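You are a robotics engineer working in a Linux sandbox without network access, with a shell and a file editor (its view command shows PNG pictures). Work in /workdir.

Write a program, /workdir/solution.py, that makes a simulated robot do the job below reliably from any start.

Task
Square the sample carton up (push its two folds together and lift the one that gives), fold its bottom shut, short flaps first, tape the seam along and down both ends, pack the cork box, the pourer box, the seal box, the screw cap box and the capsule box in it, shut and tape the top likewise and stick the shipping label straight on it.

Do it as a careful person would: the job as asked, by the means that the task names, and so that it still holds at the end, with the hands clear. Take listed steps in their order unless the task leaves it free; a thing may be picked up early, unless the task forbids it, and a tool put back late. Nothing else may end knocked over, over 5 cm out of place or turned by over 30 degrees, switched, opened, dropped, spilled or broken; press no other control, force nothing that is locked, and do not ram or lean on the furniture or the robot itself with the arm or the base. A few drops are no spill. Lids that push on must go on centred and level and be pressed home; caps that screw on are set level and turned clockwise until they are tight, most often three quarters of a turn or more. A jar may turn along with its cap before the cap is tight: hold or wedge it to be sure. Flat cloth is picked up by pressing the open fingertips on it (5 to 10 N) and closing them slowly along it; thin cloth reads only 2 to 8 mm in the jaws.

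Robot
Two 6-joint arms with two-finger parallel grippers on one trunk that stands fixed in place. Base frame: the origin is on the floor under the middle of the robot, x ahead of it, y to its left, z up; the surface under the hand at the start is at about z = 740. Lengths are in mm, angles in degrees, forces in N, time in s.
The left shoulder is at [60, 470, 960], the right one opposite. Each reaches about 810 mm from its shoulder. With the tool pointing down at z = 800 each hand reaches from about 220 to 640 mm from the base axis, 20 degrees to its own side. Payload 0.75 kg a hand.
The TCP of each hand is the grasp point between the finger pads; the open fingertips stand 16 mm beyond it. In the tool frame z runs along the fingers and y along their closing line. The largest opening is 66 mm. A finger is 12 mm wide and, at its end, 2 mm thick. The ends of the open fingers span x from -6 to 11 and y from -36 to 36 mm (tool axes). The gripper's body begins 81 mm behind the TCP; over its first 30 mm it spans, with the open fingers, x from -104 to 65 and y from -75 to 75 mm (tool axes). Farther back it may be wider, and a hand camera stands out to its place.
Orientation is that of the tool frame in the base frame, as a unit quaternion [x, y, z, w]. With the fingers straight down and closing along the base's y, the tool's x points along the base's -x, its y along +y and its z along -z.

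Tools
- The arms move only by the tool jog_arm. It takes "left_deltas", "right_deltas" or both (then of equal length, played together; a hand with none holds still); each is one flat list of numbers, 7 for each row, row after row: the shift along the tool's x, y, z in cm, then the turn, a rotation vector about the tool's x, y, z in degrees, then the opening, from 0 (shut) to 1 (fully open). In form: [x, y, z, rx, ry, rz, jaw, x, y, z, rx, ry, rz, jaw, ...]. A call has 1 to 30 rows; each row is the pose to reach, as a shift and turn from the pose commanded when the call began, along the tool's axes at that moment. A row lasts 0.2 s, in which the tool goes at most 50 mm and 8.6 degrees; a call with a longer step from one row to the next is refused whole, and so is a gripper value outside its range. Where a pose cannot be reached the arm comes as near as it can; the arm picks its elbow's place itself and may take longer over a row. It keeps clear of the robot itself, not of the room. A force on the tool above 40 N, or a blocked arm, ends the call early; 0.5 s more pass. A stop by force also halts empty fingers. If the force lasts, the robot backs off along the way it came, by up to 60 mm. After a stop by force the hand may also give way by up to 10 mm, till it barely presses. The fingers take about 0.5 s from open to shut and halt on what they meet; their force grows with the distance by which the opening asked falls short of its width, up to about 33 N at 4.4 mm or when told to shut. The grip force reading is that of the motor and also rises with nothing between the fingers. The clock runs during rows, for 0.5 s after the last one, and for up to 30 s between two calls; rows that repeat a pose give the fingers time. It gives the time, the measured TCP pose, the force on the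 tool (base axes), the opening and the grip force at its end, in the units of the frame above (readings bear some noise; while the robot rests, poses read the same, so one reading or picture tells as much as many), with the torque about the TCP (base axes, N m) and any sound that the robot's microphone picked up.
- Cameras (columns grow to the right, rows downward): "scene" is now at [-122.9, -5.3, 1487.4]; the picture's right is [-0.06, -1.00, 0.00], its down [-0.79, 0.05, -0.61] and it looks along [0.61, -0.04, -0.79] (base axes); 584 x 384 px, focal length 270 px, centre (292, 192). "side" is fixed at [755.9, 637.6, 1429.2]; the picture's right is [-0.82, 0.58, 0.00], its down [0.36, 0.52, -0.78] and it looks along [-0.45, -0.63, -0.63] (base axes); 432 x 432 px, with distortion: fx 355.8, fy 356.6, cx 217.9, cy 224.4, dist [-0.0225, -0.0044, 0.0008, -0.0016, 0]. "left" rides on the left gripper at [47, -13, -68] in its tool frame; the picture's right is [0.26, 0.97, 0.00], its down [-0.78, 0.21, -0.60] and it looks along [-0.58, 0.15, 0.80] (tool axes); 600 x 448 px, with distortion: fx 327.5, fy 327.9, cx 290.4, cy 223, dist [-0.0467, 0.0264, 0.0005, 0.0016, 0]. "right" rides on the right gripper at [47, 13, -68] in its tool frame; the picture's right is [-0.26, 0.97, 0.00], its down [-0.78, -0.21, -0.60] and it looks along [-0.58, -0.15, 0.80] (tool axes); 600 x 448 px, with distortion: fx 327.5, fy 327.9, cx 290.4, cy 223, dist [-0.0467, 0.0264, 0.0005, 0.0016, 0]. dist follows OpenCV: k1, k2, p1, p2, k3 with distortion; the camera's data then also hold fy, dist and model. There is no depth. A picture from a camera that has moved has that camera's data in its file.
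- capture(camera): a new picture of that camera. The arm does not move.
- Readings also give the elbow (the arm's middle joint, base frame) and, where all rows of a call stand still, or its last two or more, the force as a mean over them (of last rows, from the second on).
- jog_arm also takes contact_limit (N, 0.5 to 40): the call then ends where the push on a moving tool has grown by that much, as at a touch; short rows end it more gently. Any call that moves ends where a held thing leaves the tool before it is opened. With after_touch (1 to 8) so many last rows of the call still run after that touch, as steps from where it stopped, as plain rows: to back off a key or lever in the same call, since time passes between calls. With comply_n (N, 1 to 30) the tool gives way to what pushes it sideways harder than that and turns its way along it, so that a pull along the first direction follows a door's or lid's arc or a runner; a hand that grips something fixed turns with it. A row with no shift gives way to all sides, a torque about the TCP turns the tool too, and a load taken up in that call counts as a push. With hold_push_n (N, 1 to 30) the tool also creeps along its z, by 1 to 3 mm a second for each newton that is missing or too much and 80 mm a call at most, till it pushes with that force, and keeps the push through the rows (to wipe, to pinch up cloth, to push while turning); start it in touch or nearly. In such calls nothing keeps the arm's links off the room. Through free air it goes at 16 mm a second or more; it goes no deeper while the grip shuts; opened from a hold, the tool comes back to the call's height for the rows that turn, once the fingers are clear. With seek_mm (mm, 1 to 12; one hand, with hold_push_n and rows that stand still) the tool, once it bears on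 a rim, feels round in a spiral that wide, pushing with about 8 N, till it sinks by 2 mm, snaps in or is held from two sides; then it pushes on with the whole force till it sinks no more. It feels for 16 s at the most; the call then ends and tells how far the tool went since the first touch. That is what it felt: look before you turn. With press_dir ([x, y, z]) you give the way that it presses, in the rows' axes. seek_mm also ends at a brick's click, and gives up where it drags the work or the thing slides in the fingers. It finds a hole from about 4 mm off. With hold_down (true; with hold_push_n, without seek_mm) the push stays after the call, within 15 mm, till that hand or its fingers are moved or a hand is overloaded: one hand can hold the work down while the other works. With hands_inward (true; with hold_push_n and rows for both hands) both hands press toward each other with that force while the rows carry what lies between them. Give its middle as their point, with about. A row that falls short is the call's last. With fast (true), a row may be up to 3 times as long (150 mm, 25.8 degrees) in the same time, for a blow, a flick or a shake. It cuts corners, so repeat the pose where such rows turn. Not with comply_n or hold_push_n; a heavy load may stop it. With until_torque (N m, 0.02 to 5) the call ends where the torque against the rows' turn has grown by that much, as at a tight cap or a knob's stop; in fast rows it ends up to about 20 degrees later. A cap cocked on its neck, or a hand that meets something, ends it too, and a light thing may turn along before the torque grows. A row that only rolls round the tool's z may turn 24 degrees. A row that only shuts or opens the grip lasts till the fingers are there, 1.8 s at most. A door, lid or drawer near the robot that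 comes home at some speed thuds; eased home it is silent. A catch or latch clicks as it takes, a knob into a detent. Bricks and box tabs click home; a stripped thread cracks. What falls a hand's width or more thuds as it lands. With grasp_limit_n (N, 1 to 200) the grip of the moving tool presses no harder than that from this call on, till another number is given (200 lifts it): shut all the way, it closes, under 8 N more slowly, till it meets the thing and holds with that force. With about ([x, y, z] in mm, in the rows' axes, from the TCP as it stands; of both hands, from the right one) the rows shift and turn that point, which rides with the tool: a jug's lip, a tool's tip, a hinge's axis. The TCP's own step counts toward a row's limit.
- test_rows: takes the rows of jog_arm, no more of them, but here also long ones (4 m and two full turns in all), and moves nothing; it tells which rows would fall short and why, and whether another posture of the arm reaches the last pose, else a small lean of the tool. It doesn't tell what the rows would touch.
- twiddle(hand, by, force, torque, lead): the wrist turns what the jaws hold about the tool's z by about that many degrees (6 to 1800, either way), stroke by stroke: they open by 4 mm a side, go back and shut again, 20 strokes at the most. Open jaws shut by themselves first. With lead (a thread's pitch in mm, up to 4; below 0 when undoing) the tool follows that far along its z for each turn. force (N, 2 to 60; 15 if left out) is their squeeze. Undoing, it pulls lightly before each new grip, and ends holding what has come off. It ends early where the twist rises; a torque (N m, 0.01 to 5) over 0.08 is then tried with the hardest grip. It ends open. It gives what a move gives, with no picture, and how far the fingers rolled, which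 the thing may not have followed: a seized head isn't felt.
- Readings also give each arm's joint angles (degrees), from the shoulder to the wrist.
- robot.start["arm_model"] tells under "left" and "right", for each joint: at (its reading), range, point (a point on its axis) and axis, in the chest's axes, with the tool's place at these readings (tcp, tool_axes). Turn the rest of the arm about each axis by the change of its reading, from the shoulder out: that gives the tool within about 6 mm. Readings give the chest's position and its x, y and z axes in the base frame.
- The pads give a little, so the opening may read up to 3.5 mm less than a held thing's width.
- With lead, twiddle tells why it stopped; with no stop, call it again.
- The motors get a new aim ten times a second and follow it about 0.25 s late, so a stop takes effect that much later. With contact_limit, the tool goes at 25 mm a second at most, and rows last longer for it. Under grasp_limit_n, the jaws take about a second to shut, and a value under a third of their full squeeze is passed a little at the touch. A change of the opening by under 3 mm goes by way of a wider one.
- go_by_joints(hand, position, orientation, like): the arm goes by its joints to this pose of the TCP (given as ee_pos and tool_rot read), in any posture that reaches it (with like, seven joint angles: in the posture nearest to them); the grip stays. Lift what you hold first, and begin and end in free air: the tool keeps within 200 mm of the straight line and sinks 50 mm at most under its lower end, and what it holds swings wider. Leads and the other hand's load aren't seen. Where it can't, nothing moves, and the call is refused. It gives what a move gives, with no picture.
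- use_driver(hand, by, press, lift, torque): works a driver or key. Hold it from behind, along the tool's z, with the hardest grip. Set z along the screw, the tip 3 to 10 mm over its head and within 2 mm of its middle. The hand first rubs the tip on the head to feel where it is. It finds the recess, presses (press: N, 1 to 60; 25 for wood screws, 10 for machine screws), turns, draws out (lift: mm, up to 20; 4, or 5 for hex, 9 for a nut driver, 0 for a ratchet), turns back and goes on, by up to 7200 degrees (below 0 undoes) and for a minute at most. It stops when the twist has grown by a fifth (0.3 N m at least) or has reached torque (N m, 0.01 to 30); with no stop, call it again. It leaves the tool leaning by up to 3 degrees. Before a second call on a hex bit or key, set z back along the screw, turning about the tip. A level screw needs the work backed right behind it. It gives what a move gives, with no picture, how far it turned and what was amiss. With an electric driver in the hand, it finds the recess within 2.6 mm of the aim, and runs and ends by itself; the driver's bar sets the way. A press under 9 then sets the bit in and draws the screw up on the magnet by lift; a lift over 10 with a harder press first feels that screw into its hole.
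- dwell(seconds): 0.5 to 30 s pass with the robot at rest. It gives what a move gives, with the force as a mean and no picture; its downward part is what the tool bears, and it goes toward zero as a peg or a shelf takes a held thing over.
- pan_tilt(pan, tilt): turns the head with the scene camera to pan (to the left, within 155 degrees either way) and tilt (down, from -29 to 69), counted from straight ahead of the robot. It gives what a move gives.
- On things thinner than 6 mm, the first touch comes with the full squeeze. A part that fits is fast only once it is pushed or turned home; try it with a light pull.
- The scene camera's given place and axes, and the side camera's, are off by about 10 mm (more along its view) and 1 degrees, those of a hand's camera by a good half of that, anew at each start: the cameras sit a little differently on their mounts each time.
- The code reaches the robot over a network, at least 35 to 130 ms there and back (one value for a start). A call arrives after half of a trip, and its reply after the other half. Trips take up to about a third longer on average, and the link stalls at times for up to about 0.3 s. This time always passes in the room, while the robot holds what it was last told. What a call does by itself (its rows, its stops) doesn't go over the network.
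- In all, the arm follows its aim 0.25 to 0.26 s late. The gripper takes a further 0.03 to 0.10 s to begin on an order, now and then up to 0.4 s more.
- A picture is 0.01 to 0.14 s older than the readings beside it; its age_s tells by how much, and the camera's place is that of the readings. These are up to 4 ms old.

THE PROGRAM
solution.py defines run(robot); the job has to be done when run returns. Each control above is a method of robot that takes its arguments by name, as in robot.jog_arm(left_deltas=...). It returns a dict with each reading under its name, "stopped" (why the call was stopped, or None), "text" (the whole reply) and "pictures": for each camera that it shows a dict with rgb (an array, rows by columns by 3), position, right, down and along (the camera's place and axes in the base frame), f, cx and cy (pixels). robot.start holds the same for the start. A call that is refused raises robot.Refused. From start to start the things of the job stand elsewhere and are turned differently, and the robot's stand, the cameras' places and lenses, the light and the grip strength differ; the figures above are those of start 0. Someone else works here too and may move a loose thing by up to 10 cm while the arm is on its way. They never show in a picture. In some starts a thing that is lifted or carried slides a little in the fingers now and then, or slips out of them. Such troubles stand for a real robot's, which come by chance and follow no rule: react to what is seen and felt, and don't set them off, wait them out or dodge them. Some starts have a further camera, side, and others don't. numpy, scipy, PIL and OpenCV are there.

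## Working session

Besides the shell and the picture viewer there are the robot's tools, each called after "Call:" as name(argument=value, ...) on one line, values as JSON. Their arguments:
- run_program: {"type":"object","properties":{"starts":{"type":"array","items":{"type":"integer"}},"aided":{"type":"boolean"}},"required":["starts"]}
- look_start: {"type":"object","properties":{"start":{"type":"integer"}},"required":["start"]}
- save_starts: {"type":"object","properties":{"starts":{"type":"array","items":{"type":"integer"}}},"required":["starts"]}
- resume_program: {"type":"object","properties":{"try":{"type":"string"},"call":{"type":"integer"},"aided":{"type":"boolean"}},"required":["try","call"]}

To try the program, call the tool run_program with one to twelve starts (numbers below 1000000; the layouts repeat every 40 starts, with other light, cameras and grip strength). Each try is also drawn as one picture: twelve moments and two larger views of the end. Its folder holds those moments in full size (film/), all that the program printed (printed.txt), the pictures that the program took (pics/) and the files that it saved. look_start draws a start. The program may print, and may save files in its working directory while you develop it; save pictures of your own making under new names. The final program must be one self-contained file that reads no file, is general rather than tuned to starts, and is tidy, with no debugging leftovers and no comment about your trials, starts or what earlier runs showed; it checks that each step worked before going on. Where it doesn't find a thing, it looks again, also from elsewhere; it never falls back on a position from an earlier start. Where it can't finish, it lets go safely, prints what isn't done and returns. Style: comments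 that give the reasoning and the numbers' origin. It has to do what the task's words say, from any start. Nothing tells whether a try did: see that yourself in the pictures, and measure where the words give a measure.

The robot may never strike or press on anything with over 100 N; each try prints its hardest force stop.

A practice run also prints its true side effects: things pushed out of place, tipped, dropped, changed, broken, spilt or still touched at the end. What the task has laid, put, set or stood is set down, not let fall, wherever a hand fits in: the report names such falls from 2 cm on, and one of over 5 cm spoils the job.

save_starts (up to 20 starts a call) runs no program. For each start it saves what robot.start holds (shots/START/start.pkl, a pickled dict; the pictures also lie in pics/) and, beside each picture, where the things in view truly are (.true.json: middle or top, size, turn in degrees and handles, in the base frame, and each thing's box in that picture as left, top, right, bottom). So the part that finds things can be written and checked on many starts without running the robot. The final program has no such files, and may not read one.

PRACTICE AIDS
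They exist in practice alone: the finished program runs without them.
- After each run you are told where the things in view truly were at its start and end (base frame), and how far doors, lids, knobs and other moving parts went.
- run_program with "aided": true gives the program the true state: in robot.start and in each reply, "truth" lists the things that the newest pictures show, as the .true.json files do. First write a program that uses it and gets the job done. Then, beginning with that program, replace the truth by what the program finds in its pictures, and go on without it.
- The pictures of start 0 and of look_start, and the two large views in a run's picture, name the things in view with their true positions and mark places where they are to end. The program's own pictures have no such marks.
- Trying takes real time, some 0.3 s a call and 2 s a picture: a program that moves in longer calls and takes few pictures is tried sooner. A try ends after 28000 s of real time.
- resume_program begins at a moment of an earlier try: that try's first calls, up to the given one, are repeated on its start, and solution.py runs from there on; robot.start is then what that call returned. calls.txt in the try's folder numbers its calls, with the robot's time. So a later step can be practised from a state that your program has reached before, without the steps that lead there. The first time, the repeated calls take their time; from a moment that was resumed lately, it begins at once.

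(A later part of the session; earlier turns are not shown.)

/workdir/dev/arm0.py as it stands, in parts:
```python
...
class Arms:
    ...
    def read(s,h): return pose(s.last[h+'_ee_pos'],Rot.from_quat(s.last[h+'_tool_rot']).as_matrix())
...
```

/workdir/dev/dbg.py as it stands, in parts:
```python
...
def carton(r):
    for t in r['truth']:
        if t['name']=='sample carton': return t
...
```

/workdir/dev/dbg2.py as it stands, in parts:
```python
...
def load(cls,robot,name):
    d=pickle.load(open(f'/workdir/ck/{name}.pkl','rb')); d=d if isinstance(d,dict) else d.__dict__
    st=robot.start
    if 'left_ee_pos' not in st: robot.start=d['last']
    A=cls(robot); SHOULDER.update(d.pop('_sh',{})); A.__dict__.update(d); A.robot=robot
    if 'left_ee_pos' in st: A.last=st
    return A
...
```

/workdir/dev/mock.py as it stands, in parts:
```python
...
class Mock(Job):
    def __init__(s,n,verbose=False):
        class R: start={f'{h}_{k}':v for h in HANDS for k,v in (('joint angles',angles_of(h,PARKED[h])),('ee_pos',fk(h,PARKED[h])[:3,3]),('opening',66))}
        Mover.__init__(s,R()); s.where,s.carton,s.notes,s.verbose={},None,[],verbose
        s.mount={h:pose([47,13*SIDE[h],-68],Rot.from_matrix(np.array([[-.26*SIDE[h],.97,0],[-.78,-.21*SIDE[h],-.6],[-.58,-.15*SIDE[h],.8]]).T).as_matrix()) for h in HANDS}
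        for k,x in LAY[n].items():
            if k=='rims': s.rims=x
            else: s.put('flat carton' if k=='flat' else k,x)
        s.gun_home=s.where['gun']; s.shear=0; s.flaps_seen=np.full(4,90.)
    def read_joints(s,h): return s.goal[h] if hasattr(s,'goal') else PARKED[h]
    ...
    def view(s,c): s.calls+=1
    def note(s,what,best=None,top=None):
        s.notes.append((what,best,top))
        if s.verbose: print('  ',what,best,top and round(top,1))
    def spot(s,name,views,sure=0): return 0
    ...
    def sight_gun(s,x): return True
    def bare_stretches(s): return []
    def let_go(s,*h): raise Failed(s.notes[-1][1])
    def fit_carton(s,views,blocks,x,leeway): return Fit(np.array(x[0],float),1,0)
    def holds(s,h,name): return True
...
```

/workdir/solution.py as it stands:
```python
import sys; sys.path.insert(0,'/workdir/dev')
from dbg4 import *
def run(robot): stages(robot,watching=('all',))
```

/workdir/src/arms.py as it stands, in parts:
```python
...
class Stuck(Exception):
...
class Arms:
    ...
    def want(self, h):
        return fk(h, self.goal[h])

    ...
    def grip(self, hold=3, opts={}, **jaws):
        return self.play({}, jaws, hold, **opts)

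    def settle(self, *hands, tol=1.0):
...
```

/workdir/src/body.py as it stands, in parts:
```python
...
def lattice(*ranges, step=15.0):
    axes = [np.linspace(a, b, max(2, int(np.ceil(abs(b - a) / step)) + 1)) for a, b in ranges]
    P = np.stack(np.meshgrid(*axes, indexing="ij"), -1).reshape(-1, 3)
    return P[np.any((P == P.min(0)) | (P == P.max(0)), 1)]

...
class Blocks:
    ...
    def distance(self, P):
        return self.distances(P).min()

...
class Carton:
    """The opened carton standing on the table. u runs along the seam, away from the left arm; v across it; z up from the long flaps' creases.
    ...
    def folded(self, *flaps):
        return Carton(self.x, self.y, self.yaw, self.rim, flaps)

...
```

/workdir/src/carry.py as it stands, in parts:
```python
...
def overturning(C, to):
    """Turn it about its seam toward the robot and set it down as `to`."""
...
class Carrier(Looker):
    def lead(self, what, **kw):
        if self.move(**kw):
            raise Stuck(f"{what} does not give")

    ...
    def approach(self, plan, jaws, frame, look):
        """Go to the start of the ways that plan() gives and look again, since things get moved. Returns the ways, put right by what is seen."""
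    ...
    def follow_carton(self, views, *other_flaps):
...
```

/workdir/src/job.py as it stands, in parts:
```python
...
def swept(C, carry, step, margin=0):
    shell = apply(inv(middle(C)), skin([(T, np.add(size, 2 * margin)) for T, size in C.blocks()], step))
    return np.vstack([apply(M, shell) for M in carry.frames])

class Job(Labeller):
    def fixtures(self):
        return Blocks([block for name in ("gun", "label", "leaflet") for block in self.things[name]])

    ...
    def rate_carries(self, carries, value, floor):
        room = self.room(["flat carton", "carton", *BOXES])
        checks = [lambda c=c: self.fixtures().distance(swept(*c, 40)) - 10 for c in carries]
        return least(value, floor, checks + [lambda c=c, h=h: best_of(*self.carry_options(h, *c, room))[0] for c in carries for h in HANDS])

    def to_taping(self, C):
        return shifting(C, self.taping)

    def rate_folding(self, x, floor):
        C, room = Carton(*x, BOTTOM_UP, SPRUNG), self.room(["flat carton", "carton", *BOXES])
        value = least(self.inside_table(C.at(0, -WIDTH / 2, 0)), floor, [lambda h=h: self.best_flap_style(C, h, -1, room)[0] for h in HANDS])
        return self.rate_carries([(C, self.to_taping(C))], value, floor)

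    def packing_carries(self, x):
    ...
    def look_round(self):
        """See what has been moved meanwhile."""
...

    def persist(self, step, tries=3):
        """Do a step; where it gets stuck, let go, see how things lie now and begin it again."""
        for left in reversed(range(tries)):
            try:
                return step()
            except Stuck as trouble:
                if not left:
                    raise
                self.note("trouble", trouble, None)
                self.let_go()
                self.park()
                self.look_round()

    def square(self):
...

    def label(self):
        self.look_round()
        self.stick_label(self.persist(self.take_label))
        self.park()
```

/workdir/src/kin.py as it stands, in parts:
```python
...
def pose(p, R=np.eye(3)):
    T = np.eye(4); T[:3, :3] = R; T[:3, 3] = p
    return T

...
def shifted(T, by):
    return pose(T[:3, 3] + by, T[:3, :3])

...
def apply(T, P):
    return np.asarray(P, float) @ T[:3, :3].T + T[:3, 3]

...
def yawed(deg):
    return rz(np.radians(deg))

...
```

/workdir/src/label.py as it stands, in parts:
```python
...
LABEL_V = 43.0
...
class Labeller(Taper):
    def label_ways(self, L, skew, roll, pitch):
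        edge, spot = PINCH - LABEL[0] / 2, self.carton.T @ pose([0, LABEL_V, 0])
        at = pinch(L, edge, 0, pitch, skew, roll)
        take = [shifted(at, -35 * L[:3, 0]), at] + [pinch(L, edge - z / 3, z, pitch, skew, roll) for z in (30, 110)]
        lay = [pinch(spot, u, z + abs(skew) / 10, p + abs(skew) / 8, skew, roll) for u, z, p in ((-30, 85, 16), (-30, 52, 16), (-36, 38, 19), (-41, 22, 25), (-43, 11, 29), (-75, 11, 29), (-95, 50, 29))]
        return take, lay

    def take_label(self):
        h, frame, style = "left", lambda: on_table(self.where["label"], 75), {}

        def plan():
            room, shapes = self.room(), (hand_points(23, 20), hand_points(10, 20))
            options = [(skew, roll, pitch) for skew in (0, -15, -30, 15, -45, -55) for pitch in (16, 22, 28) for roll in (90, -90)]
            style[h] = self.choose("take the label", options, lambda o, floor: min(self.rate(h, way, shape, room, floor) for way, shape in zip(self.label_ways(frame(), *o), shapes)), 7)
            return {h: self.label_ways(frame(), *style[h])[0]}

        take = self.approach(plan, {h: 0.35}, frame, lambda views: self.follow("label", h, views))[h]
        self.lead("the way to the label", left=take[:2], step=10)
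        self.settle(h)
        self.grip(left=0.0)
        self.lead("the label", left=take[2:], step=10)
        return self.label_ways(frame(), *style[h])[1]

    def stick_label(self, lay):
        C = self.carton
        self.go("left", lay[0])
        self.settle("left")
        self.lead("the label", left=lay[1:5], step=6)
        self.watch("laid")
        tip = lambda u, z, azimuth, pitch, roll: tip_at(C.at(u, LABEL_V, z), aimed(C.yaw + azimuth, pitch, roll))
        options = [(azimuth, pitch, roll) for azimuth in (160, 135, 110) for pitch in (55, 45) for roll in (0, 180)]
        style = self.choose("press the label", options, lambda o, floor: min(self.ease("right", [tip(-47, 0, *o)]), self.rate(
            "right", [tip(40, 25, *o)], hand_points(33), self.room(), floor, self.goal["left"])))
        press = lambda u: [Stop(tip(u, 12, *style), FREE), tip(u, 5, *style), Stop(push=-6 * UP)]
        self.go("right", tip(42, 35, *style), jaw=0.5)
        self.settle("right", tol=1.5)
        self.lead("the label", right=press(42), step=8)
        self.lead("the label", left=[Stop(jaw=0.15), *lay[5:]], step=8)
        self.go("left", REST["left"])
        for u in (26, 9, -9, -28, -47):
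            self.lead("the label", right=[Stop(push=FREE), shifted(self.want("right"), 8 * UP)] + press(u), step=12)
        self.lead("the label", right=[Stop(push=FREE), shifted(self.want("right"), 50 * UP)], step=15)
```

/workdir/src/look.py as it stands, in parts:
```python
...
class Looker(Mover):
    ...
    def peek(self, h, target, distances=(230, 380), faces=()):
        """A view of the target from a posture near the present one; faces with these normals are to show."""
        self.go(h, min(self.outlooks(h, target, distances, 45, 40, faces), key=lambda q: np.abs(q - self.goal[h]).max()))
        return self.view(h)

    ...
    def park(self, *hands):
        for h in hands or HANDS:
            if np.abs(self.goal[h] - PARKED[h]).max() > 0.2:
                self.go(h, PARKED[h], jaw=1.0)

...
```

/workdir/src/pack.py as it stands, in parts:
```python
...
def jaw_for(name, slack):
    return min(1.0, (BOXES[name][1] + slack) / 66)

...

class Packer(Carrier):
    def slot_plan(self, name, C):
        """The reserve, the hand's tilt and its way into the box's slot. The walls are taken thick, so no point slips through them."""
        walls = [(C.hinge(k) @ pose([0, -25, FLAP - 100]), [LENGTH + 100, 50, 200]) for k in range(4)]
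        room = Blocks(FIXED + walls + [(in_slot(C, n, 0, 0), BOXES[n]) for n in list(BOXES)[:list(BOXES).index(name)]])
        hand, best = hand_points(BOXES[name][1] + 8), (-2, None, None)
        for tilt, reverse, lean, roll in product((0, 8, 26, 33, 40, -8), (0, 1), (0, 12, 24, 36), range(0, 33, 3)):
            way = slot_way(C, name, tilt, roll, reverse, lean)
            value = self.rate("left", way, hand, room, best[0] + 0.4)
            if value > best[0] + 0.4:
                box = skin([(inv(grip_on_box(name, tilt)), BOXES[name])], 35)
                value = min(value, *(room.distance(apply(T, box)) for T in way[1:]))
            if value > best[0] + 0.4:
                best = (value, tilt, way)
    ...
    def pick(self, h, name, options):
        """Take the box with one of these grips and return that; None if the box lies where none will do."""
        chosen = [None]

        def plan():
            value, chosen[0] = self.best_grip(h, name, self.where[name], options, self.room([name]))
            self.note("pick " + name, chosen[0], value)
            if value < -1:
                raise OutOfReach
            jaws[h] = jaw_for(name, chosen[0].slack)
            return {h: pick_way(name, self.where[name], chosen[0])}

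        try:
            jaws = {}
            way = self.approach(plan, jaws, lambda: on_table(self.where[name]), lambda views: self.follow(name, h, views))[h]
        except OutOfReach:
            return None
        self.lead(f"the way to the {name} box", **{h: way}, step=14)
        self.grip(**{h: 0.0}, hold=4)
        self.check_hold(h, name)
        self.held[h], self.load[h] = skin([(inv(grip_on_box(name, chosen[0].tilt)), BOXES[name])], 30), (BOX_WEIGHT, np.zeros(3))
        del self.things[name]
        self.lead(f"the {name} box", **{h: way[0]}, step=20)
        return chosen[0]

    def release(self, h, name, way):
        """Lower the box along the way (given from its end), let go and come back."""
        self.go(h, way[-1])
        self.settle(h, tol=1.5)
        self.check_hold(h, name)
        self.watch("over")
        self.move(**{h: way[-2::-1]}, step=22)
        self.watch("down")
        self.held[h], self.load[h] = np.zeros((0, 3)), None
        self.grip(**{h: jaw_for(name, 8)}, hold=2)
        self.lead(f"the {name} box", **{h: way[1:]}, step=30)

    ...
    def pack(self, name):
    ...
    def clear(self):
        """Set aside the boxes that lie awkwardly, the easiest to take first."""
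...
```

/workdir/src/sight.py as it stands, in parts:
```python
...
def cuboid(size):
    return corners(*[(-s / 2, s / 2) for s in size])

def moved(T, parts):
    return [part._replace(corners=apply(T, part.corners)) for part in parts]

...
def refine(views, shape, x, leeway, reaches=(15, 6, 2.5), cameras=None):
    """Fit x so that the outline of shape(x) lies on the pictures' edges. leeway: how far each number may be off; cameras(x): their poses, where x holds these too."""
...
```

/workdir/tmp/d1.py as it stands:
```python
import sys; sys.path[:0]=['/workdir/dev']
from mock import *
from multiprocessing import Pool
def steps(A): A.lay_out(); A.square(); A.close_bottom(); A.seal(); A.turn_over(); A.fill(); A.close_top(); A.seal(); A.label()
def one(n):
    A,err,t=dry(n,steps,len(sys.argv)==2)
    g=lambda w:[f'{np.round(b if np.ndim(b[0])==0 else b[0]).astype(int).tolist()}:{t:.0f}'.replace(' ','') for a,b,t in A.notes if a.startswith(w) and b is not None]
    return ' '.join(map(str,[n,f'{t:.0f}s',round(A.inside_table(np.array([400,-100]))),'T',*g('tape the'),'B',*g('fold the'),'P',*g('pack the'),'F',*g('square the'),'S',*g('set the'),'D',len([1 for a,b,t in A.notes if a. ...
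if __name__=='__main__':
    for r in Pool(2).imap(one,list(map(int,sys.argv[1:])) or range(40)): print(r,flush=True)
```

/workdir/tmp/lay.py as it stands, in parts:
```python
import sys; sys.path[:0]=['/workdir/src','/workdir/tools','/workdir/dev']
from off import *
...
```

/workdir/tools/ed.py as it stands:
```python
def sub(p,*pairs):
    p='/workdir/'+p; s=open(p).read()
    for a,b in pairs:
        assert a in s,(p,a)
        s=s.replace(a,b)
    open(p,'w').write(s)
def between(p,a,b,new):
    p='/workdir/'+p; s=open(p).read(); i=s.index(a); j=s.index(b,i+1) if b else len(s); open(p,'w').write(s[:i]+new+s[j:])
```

```bash
cd /workdir; export OMP_NUM_THREADS=1 OPENBLAS_NUM_THREADS=1; cat > tmp/e.py <<'E'
import sys; sys.path.insert(0,'/workdir/tools')
from ed import *
sub('src/job.py',("""        return self.rate_carries([(C, self.to_taping(C))], value, floor)
""","""        taped = C.folded(*SHUT)
        value = min(value, self.fixtures().distance(swept(taped, overturning(taped, Carton(*x, UPRIGHT)), 40)) - 8)
        return self.rate_carries([(C, self.to_taping(C))], value, floor)
"""),
("""                self.note("trouble", trouble, None)
                self.let_go()
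                self.park()
                self.look_round()
""","""                self.note("trouble", trouble, None)
                self.withdraw()
                self.look_round()
"""),
("""    def persist(self, step, tries=3):""","""    def withdraw(self):
        \"\"\"Set a box that is still in the jaws down where it was taken, let go of all else and park the arms.\"\"\"
        for h, (name, way) in list(self.holding.items()):
            with suppress(Stuck):
                self.release(h, name, [shifted(T, 2 * UP) for T in way[::-1]])
                self.put(name, self.where[name])
        self.holding.clear()
        self.let_go()
        self.park()

    def persist(self, step, tries=3):"""))
between('src/job.py','    def label(self):',None,'''    def label(self):
        def once():
            self.stick_label(self.take_label())
            self.park("left")
            return self.label_turn()

        for _ in range(3):
            self.look_round()
            turned = self.persist(once)
            self.park()
            if turned is not None or self.spot("label", [self.view("scene")], 0.6) is None:
                break
        if turned is None or abs(turned) > 8:
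            raise Stuck("the label is not on the carton" if turned is None else f"the label lies {turned:.0f} degrees askew")

def run(robot):
    job = Job(robot)
    steps = [("find the things", job.survey), ("plan the work", job.lay_out), ("square the carton up", job.square), ("fold its bottom shut", job.close_bottom),
             ("tape the bottom", job.seal), ("turn the carton over", job.turn_over), ("pack the boxes", job.fill), ("shut the top", job.close_top),
             ("tape the top", job.seal), ("stick the label on", job.label)]
    for k, (_, step) in enumerate(steps):
        try:
            step()
        except Stuck as trouble:
            with suppress(Stuck):
                job.withdraw()
            print(f"Stopped, as {trouble}. Not done: " + ", ".join(what for what, _ in steps[k:]) + ".")
            return
    print("The carton is packed, taped and labelled.")
''')
sub('src/pack.py',("""class Packer(Carrier):
""","""class Packer(Carrier):
    def __init__(self, robot):
        super().__init__(robot)
        self.holding = {}

"""),("""        del self.things[name]
        self.lead(f"the {name} box", **{h: way[0]}, step=20)""","""        self.holding[h] = name, way
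        del self.things[name]
        self.lead(f"the {name} box", **{h: way[0]}, step=20)"""),
("""        self.held[h], self.load[h] = np.zeros((0, 3)), None
        self.grip(**{h: jaw_for(name, 8)}, hold=2)""","""        self.held[h], self.load[h] = np.zeros((0, 3)), None
        del self.holding[h]
        self.grip(**{h: jaw_for(name, 8)}, hold=2)"""))
sub('src/label.py',("""        return self.label_ways(frame(), *style[h])[1]

    def stick_label(self, lay):
        C = self.carton
        self.go("left", lay[0])
        self.settle("left")
""","""        self.held[h] = apply(inv(take[-1]) @ pose(take[-1][:3, 3], frame()[:3, :3]), lattice((0, 100), (-38, 38), (-45, 0), step=35))
        return lambda: self.label_ways(frame(), *style[h])[1]

    def stick_label(self, way):
        self.peek("right", self.carton.at(60, 0, 0), (300, 420))
        lay = self.approach(lambda: {"left": way()}, {"left": 0.0}, lambda: self.carton.T, lambda views: self.follow_carton([views[0], self.view("right")]))["left"]
        C, self.held["left"] = self.carton, np.zeros((0, 3))
        self.settle("left")
        self.view("left")
"""),
("""        self.lead("the label", right=[Stop(push=FREE), shifted(self.want("right"), 50 * UP)], step=15)
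""","""        self.lead("the label", right=[Stop(push=FREE), shifted(self.want("right"), 50 * UP)], step=15)

    def label_turn(self):
        \"\"\"By how many degrees the label on the carton is turned from the seam; None if there is none.\"\"\"
        views = [self.peek("right", self.carton.at(0, LABEL_V, 0), faces=[0.6 * UP]), self.view("scene")]
        shape = lambda x: moved(self.carton.T @ pose([*x[:2], CARD / 2], yawed(x[2])), [Part(("white",), cuboid((*LABEL, 0.2)))])
        fit = max((refine(views, shape, [0, LABEL_V, turned], np.array([20, 20, 15.0]), (30, 12, 5, 2.5)) for turned in (0, -20, 20)), key=lambda fit: fit.support)
        self.note("label", fit.x.round(1), 100 * fit.support)
        return fit.x[2] if fit.support > 0.3 else None
"""))
sub('dev/mock.py',("s.gun_home=s.where['gun'];","s.gun_home=s.where['gun']; s.holding={};"),("    def bare_stretches(s): return []\n","    def bare_stretches(s): return []\n    def label_turn(s): return 0\n"))
E
cat tools/ed.py; python tmp/e.py; python tmp/d1.py 30 18 13 2
```

```text
def sub(p,*pairs):
    p='/workdir/'+p; s=open(p).read()
    for a,b in pairs:
        assert a in s,(p,a)
        s=s.replace(a,b)
    open(p,'w').write(s)
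def between(p,a,b,new):
    p='/workdir/'+p; s=open(p).read(); i=s.index(a); j=s.index(b,i+1) if b else len(s); open(p,'w').write(s[:i]+new+s[j:])
30 23s 232 T [370,-190,-49]:11 B [360,-145,-90]:12 P [355,-40,-77,0]:6 F [340,-160,-90]:11 S [400,360,0]:16 [500,340,90]:11 [300,360,0]:10 [600,360,0]:12 D 0 
18 23s 217 T [355,-190,-49]:9 B [330,-130,-90]:15 P [355,-40,-77,1]:8 F [340,-160,-80]:11 S [440,320,0]:9 [540,280,60]:8 [260,300,180]:11 D 0 
13 18s 152 T [370,-190,-49]:9 B [360,-130,-90]:16 P [355,-40,-77,1]:8 F [412,-148,-73]:10 S [380,360,0]:9 [480,340,60]:10 [380,100,30]:8 [580,380,0]:9 D 0 
2 22s 104 T [400,-190,-49]:6 B [405,-130,-90]:13 P [355,-40,-77,1]:8 F [494,-114,-90]:11 S [360,380,30]:12 [480,380,120]:10 [600,360,330]:8 [400,400,0]:16 D 0 
```

```bash
cd /workdir; cat > tools/build.py <<'E'
"""build.py [out]: src/*.py -> one file, without the dev hooks (statements that call self.watch/note/keep/report or end in '# dev')"""
import ast,re,sys
ORDER='kin arms body plan sight shapes look carry pack square flaps handle label job'.split()
HOOKS={'watch','note','keep','report','tell'}
def hook(n):
    if isinstance(n,ast.FunctionDef): return n.name in HOOKS
    if isinstance(n,ast.Assign): return getattr(n.targets[0],'id','') in HOOKS
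    if isinstance(n,ast.Expr) and isinstance(n.value,ast.Call):
        f=n.value.func
        return getattr(f,'attr',getattr(f,'id','')) in HOOKS
    return False
imports,parts,head=set(),[],open('/workdir/src/head.txt').read()
for name in ORDER:
    s=open(f'/workdir/src/{name}.py').read(); lines=s.split('\n'); drop=set()
    for n in ast.walk(ast.parse(s)):
        if isinstance(n,(ast.Import,ast.ImportFrom)):
            if getattr(n,'module','') not in ORDER: imports.add(lines[n.lineno-1])
        elif not (isinstance(n,ast.stmt) and (hook(n) or lines[n.lineno-1].endswith('# dev'))): continue
        drop|=set(range(n.lineno-1,n.end_lineno))
    parts.append(re.sub(r'\n{3,}','\n\n','\n'.join(l for i,l in enumerate(lines) if i not in drop)).strip('\n'))
third=lambda l:any(w in l for w in ('numpy','scipy','cv2'))
key=lambda l:(l.startswith('from'),l)
text=head+'\n'.join(sorted((l for l in imports if not third(l)),key=key))+'\n\n'+'\n'.join(sorted(filter(third,imports),key=key))+'\n\n'+'\n\n'.join(parts)+'\n'
# two blank lines round top-level definitions
lines=text.split('\n'); gaps=set()
for n in ast.parse(text).body:
    if isinstance(n,(ast.FunctionDef,ast.ClassDef)):
        a=n.lineno-1
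        while lines[a-1].startswith('#'): a-=1
        gaps|={a-1,n.end_lineno}
gaps|={i-1 for i,l in enumerate(lines) if l.startswith('# ----')}
text='\n'.join(l+'\n'*(i in gaps and not l and i<len(lines)-1) for i,l in enumerate(lines))
compile(text,'solution.py','exec')
open(sys.argv[1] if len(sys.argv)>1 else '/workdir/solution.py','w').write(text); print(len(text.split('\n')),'lines')
E
echo '"""Squares a flat carton, shuts and tapes its bottom, packs five boxes in it, shuts and tapes its top and labels it."""' > src/head.txt
sed -i 's/^        self.view("left")$/        self.view("left")  # dev/' src/label.py
python tools/build.py tmp/built.py; cp solution.py dev/stub.py; grep -n "watch\|note(" tmp/built.py; python -c "
import sys; sys.path.insert(0,'/workdir/tmp'); import built"
```

```text
2189 lines
```

Call:
run_program(starts=[41,42,56,58,60,66,70,73], aided=true)

```text
start 41: the program ran to its end; ended at 1400 s after 905 calls; force stops 0; side effects: none; picture: runs/087_start41/film.png
truly, at the start (base frame, mm): sample carton middle [475.0, -61.0, 742.0], turned -86.0 degrees; cork box middle [451.0, 155.0, 759.0], turned 118.0 degrees; sample carton inside top [430.0, -64.0, 828.0], turned -86.0 degrees; pourer box middle [367.0, 367.0, 760.0], turned -169.0 degrees; seal box middle [632.0, 277.0, 757.0], turned -147.0 degrees; screw cap box middle [333.0, 200.0, 758.0], turned 109.0 degrees; capsule box middle [486.0, 304.0, 760.0], turned -149.0 degrees; shipping label middle [590.0, 129.0, 815.0], turned -84.0 degrees; sample carton left bottom flap middle [382.0, -33.0, 749.0], turned to 0.0 degrees (shut 90.0, open 0.0); sample carton front bottom flap middle [381.0, -68.0, 742.0], turned to 0.0 degrees (shut 90.0, open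 0.0); sample carton left wall middle [472.0, -26.0, 749.0], turned to 2.0 degrees (shut 90.0, open 0.0); sample carton back bottom flap middle [393.0, -237.0, 752.0], turned to 0.0 degrees (shut 90.0, open 0.0); label feeder middle [616.0, 131.0, 777.0], turned -84.0 degrees; sample carton left top flap middle [562.0, -20.0, 749.0], turned to 0.0 degrees (shut 90.0, open 0.0); sample carton back wall middle [487.0, -231.0, 752.0], turned to 178.0 degrees (shut 90.0, open 0.0); sample carton front top flap middle [568.0, -54.0, 742.0], turned to 0.0 degrees (shut 90.0, open 0.0)
truly, at the end (base frame, mm): cork box middle [427.0, -243.0, 766.0], turned -47.0 degrees; sample carton inside top [385.0, -203.0, 748.0], turned -48.0 degrees; pourer box middle [425.0, -246.0, 805.0], turned -47.0 degrees; seal box middle [394.0, -134.0, 764.0], turned -52.0 degrees; screw cap box middle [329.0, -187.0, 765.0], turned -48.0 degrees; capsule box middle [334.0, -181.0, 803.0], turned 133.0 degrees; shipping label middle [417.0, -178.0, 845.0], turned -138.0 degrees
truly, parts that move: sample carton left bottom flap turns from 90 (shut) to 0 (open) degrees: 0 at the start, 0 to 93.3 on the way, 89.7 at the end; sample carton front bottom flap turns from 90 (shut) to 0 (open) degrees: 0 at the start, 0 to 90.3 on the way, 90 at the end; sample carton left wall turns from 90 (shut) to 0 (open) degrees: 2 at the start, 2 to 129.8 on the way, 89.7 at the end; sample carton back bottom flap turns from 90 (shut) to 0 (open) degrees: 0 at the start, 0 to 90.3 on the way, 90 at the end; sample carton left top flap turns from 90 (shut) to 0 (open) degrees: 0 at the start, -0.2 to 99.8 on the way, 90 at the end; sample carton back wall turns from 90 (shut) to 0 (open) degrees: 178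 at the start, 50.2 to 178 on the way, 90.3 at the end; sample carton front top flap turns from 90 (shut) to 0 (open) degrees: 0 at the start, -2 to 90.3 on the way, 90.3 at the end; sample carton back top flap turns from 90 (shut) to 0 (open) degrees: 0 at the start, -1.5 to 90.3 on the way, 89.8 at the end

start 42: the program ran to its end; ended at 1180 s after 711 calls; force stops 1, the hardest at 40 N; side effects: none; picture: runs/087_start42/film.png
truly, at the start (base frame, mm): sample carton middle [495.0, -115.0, 742.0], turned -90.0 degrees; cork box middle [376.0, 81.0, 759.0], turned -18.0 degrees; sample carton inside top [450.0, -115.0, 828.0], turned -90.0 degrees; pourer box middle [470.0, 100.0, 760.0], turned -93.0 degrees; seal box middle [549.0, 61.0, 757.0], turned -179.0 degrees; screw cap box middle [409.0, 294.0, 758.0], turned -121.0 degrees; capsule box middle [617.0, 254.0, 760.0], turned 72.0 degrees; shipping label middle [655.0, 110.0, 815.0], turned -90.0 degrees; sample carton left bottom flap middle [405.0, -80.0, 749.0], turned to 0.0 degrees (shut 90.0, open 0.0); sample carton front bottom flap middle [401.0, -115.0, 742.0], turned to 0.0 degrees (shut 90.0, open 0.0); sample carton left wall middle [495.0, -80.0, 749.0], turned to 2.0 degrees (shut 90.0, open 0.0); sample carton back bottom flap middle [401.0, -285.0, 752.0], turned to 0.0 degrees (shut 90.0, open 0.0); sample carton right bottom flap middle [405.0, -320.0, 745.0], turned to -0.0 degrees (shut 90.0, open 0.0); sample carton back wall middle [495.0, -285.0, 752.0], turned to 178.0 degrees (shut 90.0, open 0.0); sample carton left top flap middle [585.0, -80.0, 749.0], turned to 0.0 degrees (shut 90.0, open 0.0); sample carton front top flap middle [589.0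, -115.0, 742.0], turned to 0.0 degrees (shut 90.0, open 0.0)
truly, at the end (base frame, mm): sample carton middle [469.0, -139.0, 792.0], turned -47.0 degrees; cork box middle [440.0, -241.0, 766.0], turned -47.0 degrees; sample carton inside top [405.0, -197.0, 748.0], turned -47.0 degrees; pourer box middle [441.0, -238.0, 805.0], turned -46.0 degrees; seal box middle [409.0, -133.0, 764.0], turned 134.0 degrees; screw cap box middle [351.0, -184.0, 765.0], turned 133.0 degrees; capsule box middle [352.0, -178.0, 803.0], turned 133.0 degrees; shipping label middle [426.0, -165.0, 845.0], turned -138.0 degrees
truly, parts that move: sample carton left bottom flap turns from 90 (shut) to 0 (open) degrees: 0 at the start, 0 to 99.8 on the way, 89.7 at the end; sample carton front bottom flap turns from 90 (shut) to 0 (open) degrees: 0 at the start, 0 to 90.3 on the way, 90 at the end; sample carton left wall turns from 90 (shut) to 0 (open) degrees: 2 at the start, 2 to 131.3 on the way, 89.7 at the end; sample carton back bottom flap turns from 90 (shut) to 0 (open) degrees: 0 at the start, 0 to 90.3 on the way, 90 at the end; sample carton right bottom flap turns from 90 (shut) to 0 (open) degrees: -0 at the start, -0 to 104 on the way, 89.7 at the end; sample carton back wall turns from 90 (shut) to 0 (open) degrees: 178 at the start, 48.7 to 178 on the way, 90.3 at the end; sample carton left top flap turns from 90 (shut) to 0 (open) degrees: 0 at the start, 0 to 99.3 on the way, 90 at the end; sample carton front top flap turns from 90 (shut) to 0 (open) degrees: 0 at the start, -0.5 to 90.3 on the way, 90.3 at the end

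start 56: the program ran to its end; ended at 1411 s after 828 calls; force stops 1, the hardest at 40 N; side effects: none; picture: runs/087_start56/film.png
truly, at the start (base frame, mm): sample carton middle [454.0, -174.0, 742.0], turned -85.0 degrees; cork box middle [335.0, 96.0, 759.0], turned -103.0 degrees; sample carton inside top [410.0, -178.0, 828.0], turned -85.0 degrees; pourer box middle [628.0, -93.0, 760.0], turned 80.0 degrees; seal box middle [500.0, 38.0, 757.0], turned -110.0 degrees; screw cap box middle [465.0, 197.0, 758.0], turned -90.0 degrees; capsule box middle [597.0, 168.0, 760.0], turned -6.0 degrees; shipping label middle [597.0, 56.0, 815.0], turned -92.0 degrees; clamp disc middle [375.0, 765.0, 750.0], turned -90.0 degrees; sample carton left bottom flap middle [362.0, -147.0, 749.0], turned to 0.0 degrees (shut 90.0, open 0.0); sample carton front bottom flap middle [361.0, -182.0, 742.0], turned to 0.0 degrees (shut 90.0, open 0.0); sample carton left wall middle [451.0, -139.0, 749.0], turned to 2.0 degrees (shut 90.0, open 0.0); sample carton back bottom flap middle [375.0, -351.0, 752.0], turned to 0.0 degrees (shut 90.0, open 0.0); sample carton back wall middle [468.0, -344.0, 752.0], turned to 178.0 degrees (shut 90.0, open 0.0); sample carton left top flap middle [541.0, -132.0, 749.0], turned to 0.0 degrees (shut 90.0, open 0.0); sample carton front top flap middle [548.0, -167.0, 742.0], turned to 0.0 degrees (shut 90.0, open 0.0)
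truly, at the end (base frame, mm): sample carton middle [441.0, -132.0, 792.0], turned -49.0 degrees; cork box middle [410.0, -231.0, 766.0], turned 130.0 degrees; sample carton inside top [376.0, -189.0, 748.0], turned -49.0 degrees; pourer box middle [414.0, -237.0, 805.0], turned 130.0 degrees; seal box middle [384.0, -121.0, 764.0], turned 130.0 degrees; screw cap box middle [318.0, -169.0, 765.0], turned 130.0 degrees; capsule box middle [318.0, -165.0, 803.0], turned -52.0 degrees; shipping label middle [411.0, -161.0, 845.0], turned -140.0 degrees; clamp disc middle [375.0, 765.0, 750.0], turned -90.0 degrees
truly, parts that move: sample carton left bottom flap turns from 90 (shut) to 0 (open) degrees: 0 at the start, 0 to 92.2 on the way, 89.7 at the end; sample carton front bottom flap turns from 90 (shut) to 0 (open) degrees: 0 at the start, 0 to 90.3 on the way, 90 at the end; sample carton left wall turns from 90 (shut) to 0 (open) degrees: 2 at the start, 2 to 129.2 on the way, 90.2 at the end; sample carton back bottom flap turns from 90 (shut) to 0 (open) degrees: 0 at the start, 0 to 90.3 on the way, 90 at the end; sample carton back wall turns from 90 (shut) to 0 (open) degrees: 178 at the start, 50.8 to 178 on the way, 89.8 at the end; sample carton left top flap turns from 90 (shut) to 0 (open) degrees: 0 at the start, 0 to 99.7 on the way, 89.9 at the end; sample carton front top flap turns from 90 (shut) to 0 (open) degrees: 0 at the start, -2.1 to 90.3 on the way, 90.2 at the end; sample carton back top flap turns from 90 (shut) to 0 (open) degrees: 0 at the start, -1.2 to 90.3 on the way, 89.7 at the end

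start 58: the program ran to its end; ended at 255 s after 135 calls; force stops 0; side effects: none; picture: runs/087_start58/film.png
truly, at the start (base frame, mm): sample carton middle [320.0, -260.0, 742.0], turned -95.0 degrees; cork box middle [305.0, -55.0, 759.0], turned 85.0 degrees; sample carton inside top [276.0, -257.0, 828.0], turned -95.0 degrees; pourer box middle [340.0, 207.0, 760.0], turned -74.0 degrees; seal box middle [399.0, -18.0, 757.0], turned -70.0 degrees; screw cap box middle [253.0, 99.0, 758.0], turned -175.0 degrees; capsule box middle [448.0, 220.0, 760.0], turned -36.0 degrees; shipping label middle [551.0, -18.0, 815.0], turned -100.0 degrees; label feeder middle [577.0, -23.0, 777.0], turned -100.0 degrees; sample carton left top flap middle [413.0, -233.0, 749.0], turned to 0.0 degrees (shut 90.0, open 0.0); sample carton front top flap middle [414.0, -268.0, 742.0], turned to 0.0 degrees (shut 90.0, open 0.0); sample carton left wall middle [323.0, -225.0, 749.0], turned to 2.0 degrees (shut 90.0, open 0.0); sample carton back top flap middle [399.0, -438.0, 752.0], turned to 0.0 degrees (shut 90.0, open 0.0); sample carton back wall middle [306.0, -430.0, 752.0], turned to 178.0 degrees (shut 90.0, open 0.0); sample carton left bottom flap middle [233.0, -218.0, 749.0], turned to 0.0 degrees (shut 90.0, open 0.0); sample carton front bottom flap middle [227.0, -253.0, 742.0], turned to 0.0 degrees (shut 90.0, open 0.0)
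truly, at the end (base frame, mm): cork box middle [582.0, 224.0, 759.0], turned -149.0 degrees; sample carton inside top [276.0, -257.0, 828.0], turned -95.0 degrees; pourer box middle [340.0, 207.0, 760.0], turned -74.0 degrees; seal box middle [242.0, 241.0, 757.0], turned -89.0 degrees; screw cap box middle [501.0, 302.0, 758.0], turned -179.0 degrees; capsule box middle [448.0, 220.0, 760.0], turned -36.0 degrees; shipping label middle [551.0, -18.0, 815.0], turned -100.0 degrees; red tape gun middle [374.0, -677.0, 769.0], turned 30.0 degrees; clamp disc middle [275.0, 715.0, 750.0], turned -90.0 degrees
truly, parts that move: sample carton left top flap turns from 90 (shut) to 0 (open) degrees: 0 at the start, 0 to 0 on the way, 0 at the end; sample carton front top flap turns from 90 (shut) to 0 (open) degrees: 0 at the start, 0 to 0 on the way, 0 at the end; sample carton left wall turns from 90 (shut) to 0 (open) degrees: 2 at the start, 2 to 2 on the way, 2 at the end; sample carton back top flap turns from 90 (shut) to 0 (open) degrees: 0 at the start, 0 to 0 on the way, 0 at the end; sample carton back wall turns from 90 (shut) to 0 (open) degrees: 178 at the start, 178 to 178 on the way, 178 at the end; sample carton left bottom flap turns from 90 (shut) to 0 (open) degrees: 0 at the start, 0 to 0 on the way, 0 at the end; sample carton front bottom flap turns from 90 (shut) to 0 (open) degrees: 0 at the start, 0 to 0 on the way, 0 at the end; sample carton right top flap turns from 90 (shut) to 0 (open) degrees: -0 at the start, -0 to -0 on the way, -0 at the end
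FAILED square Stuck('there is no way to drag the carton')

start 60: the program ran to its end; ended at 1099 s after 688 calls; force stops 0; side effects: none; picture: runs/087_start60/film.png
truly, at the start (base frame, mm): sample carton middle [395.0, -15.0, 742.0], turned -90.0 degrees; cork box middle [285.0, 190.0, 759.0], turned -86.0 degrees; sample carton inside top [350.0, -15.0, 828.0], turned -90.0 degrees; pourer box middle [370.0, 200.0, 760.0], turned -93.0 degrees; seal box middle [450.0, 190.0, 757.0], turned -88.0 degrees; screw cap box middle [320.0, 382.0, 758.0], turned -52.0 degrees; capsule box middle [448.0, 292.0, 760.0], turned -177.0 degrees; shipping label middle [555.0, 210.0, 815.0], turned -90.0 degrees; sample carton front bottom flap middle [301.0, -15.0, 742.0], turned to 0.0 degrees (shut 90.0, open 0.0); sample carton left bottom flap middle [305.0, 20.0, 749.0], turned to 0.0 degrees (shut 90.0, open 0.0); sample carton left wall middle [395.0, 20.0, 749.0], turned to 2.0 degrees (shut 90.0, open 0.0); sample carton back bottom flap middle [301.0, -185.0, 752.0], turned to 0.0 degrees (shut 90.0, open 0.0); sample carton back wall middle [395.0, -185.0, 752.0], turned to 178.0 degrees (shut 90.0, open 0.0); sample carton front top flap middle [489.0, -15.0, 742.0], turned to 0.0 degrees (shut 90.0, open 0.0); sample carton right bottom flap middle [305.0, -220.0, 745.0], turned to -0.0 degrees (shut 90.0, open 0.0); sample carton left top flap middle [485.0, 20.0, 749.0], turned to 0.0 degrees (shut 90.0, open 0.0)
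truly, at the end (base frame, mm): sample carton middle [442.0, -136.0, 792.0], turned -49.0 degrees; cork box middle [409.0, -238.0, 766.0], turned -51.0 degrees; sample carton inside top [377.0, -194.0, 748.0], turned -49.0 degrees; pourer box middle [413.0, -234.0, 805.0], turned -48.0 degrees; seal box middle [386.0, -121.0, 764.0], turned 133.0 degrees; screw cap box middle [326.0, -176.0, 765.0], turned 131.0 degrees; capsule box middle [324.0, -174.0, 803.0], turned 133.0 degrees; shipping label middle [414.0, -161.0, 846.0], turned -140.0 degrees
truly, parts that move: sample carton front bottom flap turns from 90 (shut) to 0 (open) degrees: 0 at the start, -0.3 to 90.3 on the way, 90 at the end; sample carton left bottom flap turns from 90 (shut) to 0 (open) degrees: 0 at the start, 0 to 114 on the way, 89.7 at the end; sample carton left wall turns from 90 (shut) to 0 (open) degrees: 2 at the start, 2 to 126.2 on the way, 89.8 at the end; sample carton back bottom flap turns from 90 (shut) to 0 (open) degrees: 0 at the start, -0.1 to 90.3 on the way, 90 at the end; sample carton back wall turns from 90 (shut) to 0 (open) degrees: 178 at the start, 53.8 to 178 on the way, 90.2 at the end; sample carton front top flap turns from 90 (shut) to 0 (open) degrees: 0 at the start, -1.3 to 90.3 on the way, 90.2 at the end; sample carton right bottom flap turns from 90 (shut) to 0 (open) degrees: -0 at the start, -0 to 99.4 on the way, 89.7 at the end; sample carton left top flap turns from 90 (shut) to 0 (open) degrees: 0 at the start, 0 to 99.5 on the way, 90 at the end

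start 66: the program ran to its end; ended at 554 s after 342 calls; force stops 1, the hardest at 42 N; side effects: sample carton back bottom is still touched; sample carton front top is still touched; sample carton right bottom is still touched; picture: runs/087_start66/film.png
truly, at the start (base frame, mm): sample carton middle [428.0, -141.0, 742.0], turned -90.0 degrees; cork box middle [295.0, 75.0, 759.0], turned -87.0 degrees; sample carton inside top [383.0, -141.0, 828.0], turned -90.0 degrees; pourer box middle [366.0, 53.0, 760.0], turned -93.0 degrees; seal box middle [450.0, 64.0, 757.0], turned 164.0 degrees; screw cap box middle [292.0, 189.0, 758.0], turned 85.0 degrees; capsule box middle [438.0, 238.0, 760.0], turned -9.0 degrees; shipping label middle [572.0, 122.0, 815.0], turned -80.0 degrees; sample carton left bottom flap middle [338.0, -105.0, 749.0], turned to 0.0 degrees (shut 90.0, open 0.0); sample carton front bottom flap middle [334.0, -140.0, 742.0], turned to 0.0 degrees (shut 90.0, open 0.0); sample carton left wall middle [428.0, -105.0, 749.0], turned to 2.0 degrees (shut 90.0, open 0.0); sample carton back bottom flap middle [334.0, -310.0, 752.0], turned to 0.0 degrees (shut 90.0, open 0.0); label feeder middle [598.0, 126.0, 777.0], turned -80.0 degrees; sample carton back wall middle [428.0, -310.0, 752.0], turned to 178.0 degrees (shut 90.0, open 0.0); sample carton left top flap middle [518.0, -105.0, 749.0], turned to 0.0 degrees (shut 90.0, open 0.0); sample carton front top flap middle [521.0, -141.0, 742.0], turned to 0.0 degrees (shut 90.0, open 0.0)
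truly, at the end (base frame, mm): sample carton middle [158.0, -219.0, 952.0], turned -113.0 degrees; cork box middle [521.0, 365.0, 759.0], turned 0.0 degrees; sample carton inside top [239.0, -201.0, 1003.0], turned -113.0 degrees; pourer box middle [285.0, 341.0, 760.0], turned -179.0 degrees; seal box middle [399.0, 366.0, 757.0], turned 0.0 degrees; screw cap box middle [292.0, 189.0, 758.0], turned 85.0 degrees; capsule box middle [438.0, 238.0, 760.0], turned -9.0 degrees; shipping label middle [572.0, 122.0, 815.0], turned -80.0 degrees; sample carton right bottom flap middle [216.0, -240.0, 1068.0], turned to 70.2 degrees (shut 90.0, open 0.0); sample carton back bottom flap middle [323.0, -175.0, 1052.0], turned to -0.8 degrees (shut 90.0, open 0.0); sample carton right wall middle [208.0, -312.0, 1055.0], turned to 91.9 degrees (shut 90.0, open 0.0); sample carton back wall middle [326.0, -243.0, 988.0], turned to 88.1 degrees (shut 90.0, open 0.0); sample carton right top flap middle [211.0, -378.0, 993.0], turned to -0.0 degrees (shut 90.0, open 0.0); sample carton back top flap middle [329.0, -312.0, 923.0], turned to 1.2 degrees (shut 90.0, open 0.0); sample carton front bottom flap middle [155.0, -151.0, 1017.0], turned to 1.1 degrees (shut 90.0, open 0.0); sample carton left bottom flap middle [264.0, -123.0, 959.0], turned to 56.5 degrees (shut 90.0, open 0.0)
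truly, parts that move: sample carton left bottom flap turns from 90 (shut) to 0 (open) degrees: 0 at the start, 0 to 100.7 on the way, 56.5 at the end; sample carton front bottom flap turns from 90 (shut) to 0 (open) degrees: 0 at the start, -0.8 to 51.6 on the way, 1.1 at the end; sample carton left wall turns from 90 (shut) to 0 (open) degrees: 2 at the start, 2 to 127.4 on the way, 90.3 at the end; sample carton back bottom flap turns from 90 (shut) to 0 (open) degrees: 0 at the start, -0.8 to 51.1 on the way, -0.8 at the end; sample carton back wall turns from 90 (shut) to 0 (open) degrees: 178 at the start, 52.6 to 178 on the way, 88.1 at the end; sample carton left top flap turns from 90 (shut) to 0 (open) degrees: 0 at the start, 0 to 0 on the way, 0 at the end; sample carton front top flap turns from 90 (shut) to 0 (open) degrees: 0 at the start, -0.3 to 6.6 on the way, -0.3 at the end; sample carton right bottom flap turns from 90 (shut) to 0 (open) degrees: -0 at the start, -0 to 96.7 on the way, 70.2 at the end
FAILED close_bottom Stuck('the carton is not standing as it should')

start 70: the program ran to its end; ended at 803 s after 489 calls; force stops 0; side effects: none; picture: runs/087_start70/film.png
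truly, at the start (base frame, mm): sample carton middle [345.0, -165.0, 742.0], turned -90.0 degrees; cork box middle [204.0, 140.0, 759.0], turned -89.0 degrees; sample carton inside top [300.0, -165.0, 828.0], turned -90.0 degrees; pourer box middle [320.0, 50.0, 760.0], turned -93.0 degrees; seal box middle [396.0, 2.0, 757.0], turned -111.0 degrees; screw cap box middle [325.0, 245.0, 758.0], turned -2.0 degrees; capsule box middle [409.0, 156.0, 760.0], turned 58.0 degrees; shipping label middle [505.0, 60.0, 815.0], turned -90.0 degrees; red tape gun middle [374.0, -606.0, 769.0], turned 10.0 degrees; sample carton right top flap middle [435.0, -370.0, 745.0], turned to -0.0 degrees (shut 90.0, open 0.0); sample carton back top flap middle [439.0, -335.0, 752.0], turned to 0.0 degrees (shut 90.0, open 0.0); sample carton back wall middle [345.0, -335.0, 752.0], turned to 178.0 degrees (shut 90.0, open 0.0); label feeder middle [531.0, 60.0, 777.0], turned -90.0 degrees; sample carton back bottom flap middle [251.0, -335.0, 752.0], turned to 0.0 degrees (shut 90.0, open 0.0); sample carton left wall middle [345.0, -130.0, 749.0], turned to 2.0 degrees (shut 90.0, open 0.0); sample carton left bottom flap middle [255.0, -130.0, 749.0], turned to 0.0 degrees (shut 90.0, open 0.0)
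truly, at the end (base frame, mm): sample carton middle [440.0, -22.0, 792.0], turned -77.0 degrees; cork box middle [204.0, 140.0, 759.0], turned -89.0 degrees; sample carton inside top [355.0, -41.0, 748.0], turned -77.0 degrees; pourer box middle [405.0, 261.0, 760.0], turned -180.0 degrees; seal box middle [284.0, 359.0, 757.0], turned -179.0 degrees; screw cap box middle [402.0, 361.0, 758.0], turned 0.0 degrees; capsule box middle [520.0, 361.0, 760.0], turned 1.0 degrees; shipping label middle [505.0, 60.0, 815.0], turned -90.0 degrees; sample carton left wall middle [328.0, 78.0, 792.0], turned to 89.9 degrees (shut 90.0, open 0.0); sample carton left top flap middle [328.0, 78.0, 882.0], turned to 0.0 degrees (shut 90.0, open 0.0); sample carton left bottom flap middle [338.0, 35.0, 745.0], turned to 89.8 degrees (shut 90.0, open 0.0); sample carton back wall middle [270.0, -61.0, 792.0], turned to 90.1 degrees (shut 90.0, open 0.0); sample carton back top flap middle [271.0, -61.0, 886.0], turned to 0.7 degrees (shut 90.0, open 0.0); sample carton back bottom flap middle [312.0, -51.0, 742.0], turned to 90.0 degrees (shut 90.0, open 0.0); sample carton front bottom flap middle [398.0, -32.0, 742.0], turned to 90.1 degrees (shut 90.0, open 0.0); sample carton front top flap middle [439.0, -22.0, 886.0], turned to 0.5 degrees (shut 90.0, open 0.0)
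truly, parts that move: sample carton right top flap turns from 90 (shut) to 0 (open) degrees: -0 at the start, -0 to -0 on the way, -0 at the end; sample carton back top flap turns from 90 (shut) to 0 (open) degrees: 0 at the start, -1.2 to 1.5 on the way, 0.7 at the end; sample carton back wall turns from 90 (shut) to 0 (open) degrees: 178 at the start, 51.9 to 178 on the way, 90.1 at the end; sample carton back bottom flap turns from 90 (shut) to 0 (open) degrees: 0 at the start, -0.6 to 90.3 on the way, 90 at the end; sample carton left wall turns from 90 (shut) to 0 (open) degrees: 2 at the start, 2 to 128.1 on the way, 89.9 at the end; sample carton left bottom flap turns from 90 (shut) to 0 (open) degrees: 0 at the start, 0 to 96.4 on the way, 89.8 at the end; sample carton front top flap turns from 90 (shut) to 0 (open) degrees: 0 at the start, 0 to 2.9 on the way, 0.5 at the end; sample carton left top flap turns from 90 (shut) to 0 (open) degrees: 0 at the start, 0 to 0 on the way, 0 at the end
FAILED fill Stuck('the cork box is not in the jaws')

start 73: the program ran to its end; ended at 1150 s after 705 calls; force stops 0; side effects: none; picture: runs/087_start73/film.png
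truly, at the start (base frame, mm): sample carton middle [495.0, -115.0, 742.0], turned -90.0 degrees; cork box middle [401.0, 281.0, 759.0], turned 8.0 degrees; sample carton inside top [450.0, -115.0, 828.0], turned -90.0 degrees; pourer box middle [470.0, 100.0, 760.0], turned -93.0 degrees; seal box middle [550.0, 90.0, 757.0], turned -88.0 degrees; screw cap box middle [393.0, 157.0, 758.0], turned 102.0 degrees; capsule box middle [517.0, 284.0, 760.0], turned 155.0 degrees; shipping label middle [655.0, 110.0, 815.0], turned -90.0 degrees; sample carton left bottom flap middle [405.0, -80.0, 749.0], turned to 0.0 degrees (shut 90.0, open 0.0); sample carton front bottom flap middle [401.0, -115.0, 742.0], turned to 0.0 degrees (shut 90.0, open 0.0); sample carton back bottom flap middle [401.0, -285.0, 752.0], turned to 0.0 degrees (shut 90.0, open 0.0); sample carton left wall middle [495.0, -80.0, 749.0], turned to 2.0 degrees (shut 90.0, open 0.0); sample carton right bottom flap middle [405.0, -320.0, 745.0], turned to -0.0 degrees (shut 90.0, open 0.0); sample carton back wall middle [495.0, -285.0, 752.0], turned to 178.0 degrees (shut 90.0, open 0.0); sample carton right wall middle [495.0, -320.0, 745.0], turned to 2.0 degrees (shut 90.0, open 0.0); sample carton left top flap middle [585.0, -80.0, 749.0], turned to 0.0 degrees (shut 90.0, open 0.0)
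truly, at the end (base frame, mm): cork box middle [436.0, -253.0, 766.0], turned -52.0 degrees; sample carton inside top [406.0, -214.0, 748.0], turned -51.0 degrees; pourer box middle [437.0, -255.0, 805.0], turned 129.0 degrees; seal box middle [415.0, -146.0, 764.0], turned 128.0 degrees; screw cap box middle [357.0, -195.0, 765.0], turned 133.0 degrees; capsule box middle [350.0, -182.0, 803.0], turned 128.0 degrees; shipping label middle [441.0, -190.0, 845.0], turned -142.0 degrees
truly, parts that move: sample carton left bottom flap turns from 90 (shut) to 0 (open) degrees: 0 at the start, 0 to 107.3 on the way, 89.7 at the end; sample carton front bottom flap turns from 90 (shut) to 0 (open) degrees: 0 at the start, 0 to 90.3 on the way, 90 at the end; sample carton back bottom flap turns from 90 (shut) to 0 (open) degrees: 0 at the start, 0 to 90.3 on the way, 90 at the end; sample carton left wall turns from 90 (shut) to 0 (open) degrees: 2 at the start, 2 to 130.3 on the way, 89.9 at the end; sample carton right bottom flap turns from 90 (shut) to 0 (open) degrees: -0 at the start, -0 to 102.1 on the way, 89.7 at the end; sample carton back wall turns from 90 (shut) to 0 (open) degrees: 178 at the start, 49.7 to 178 on the way, 90.1 at the end; sample carton right wall turns from 90 (shut) to 0 (open) degrees: 2 at the start, 2 to 130.3 on the way, 89.9 at the end; sample carton left top flap turns from 90 (shut) to 0 (open) degrees: 0 at the start, 0 to 99.7 on the way, 90 at the end
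```

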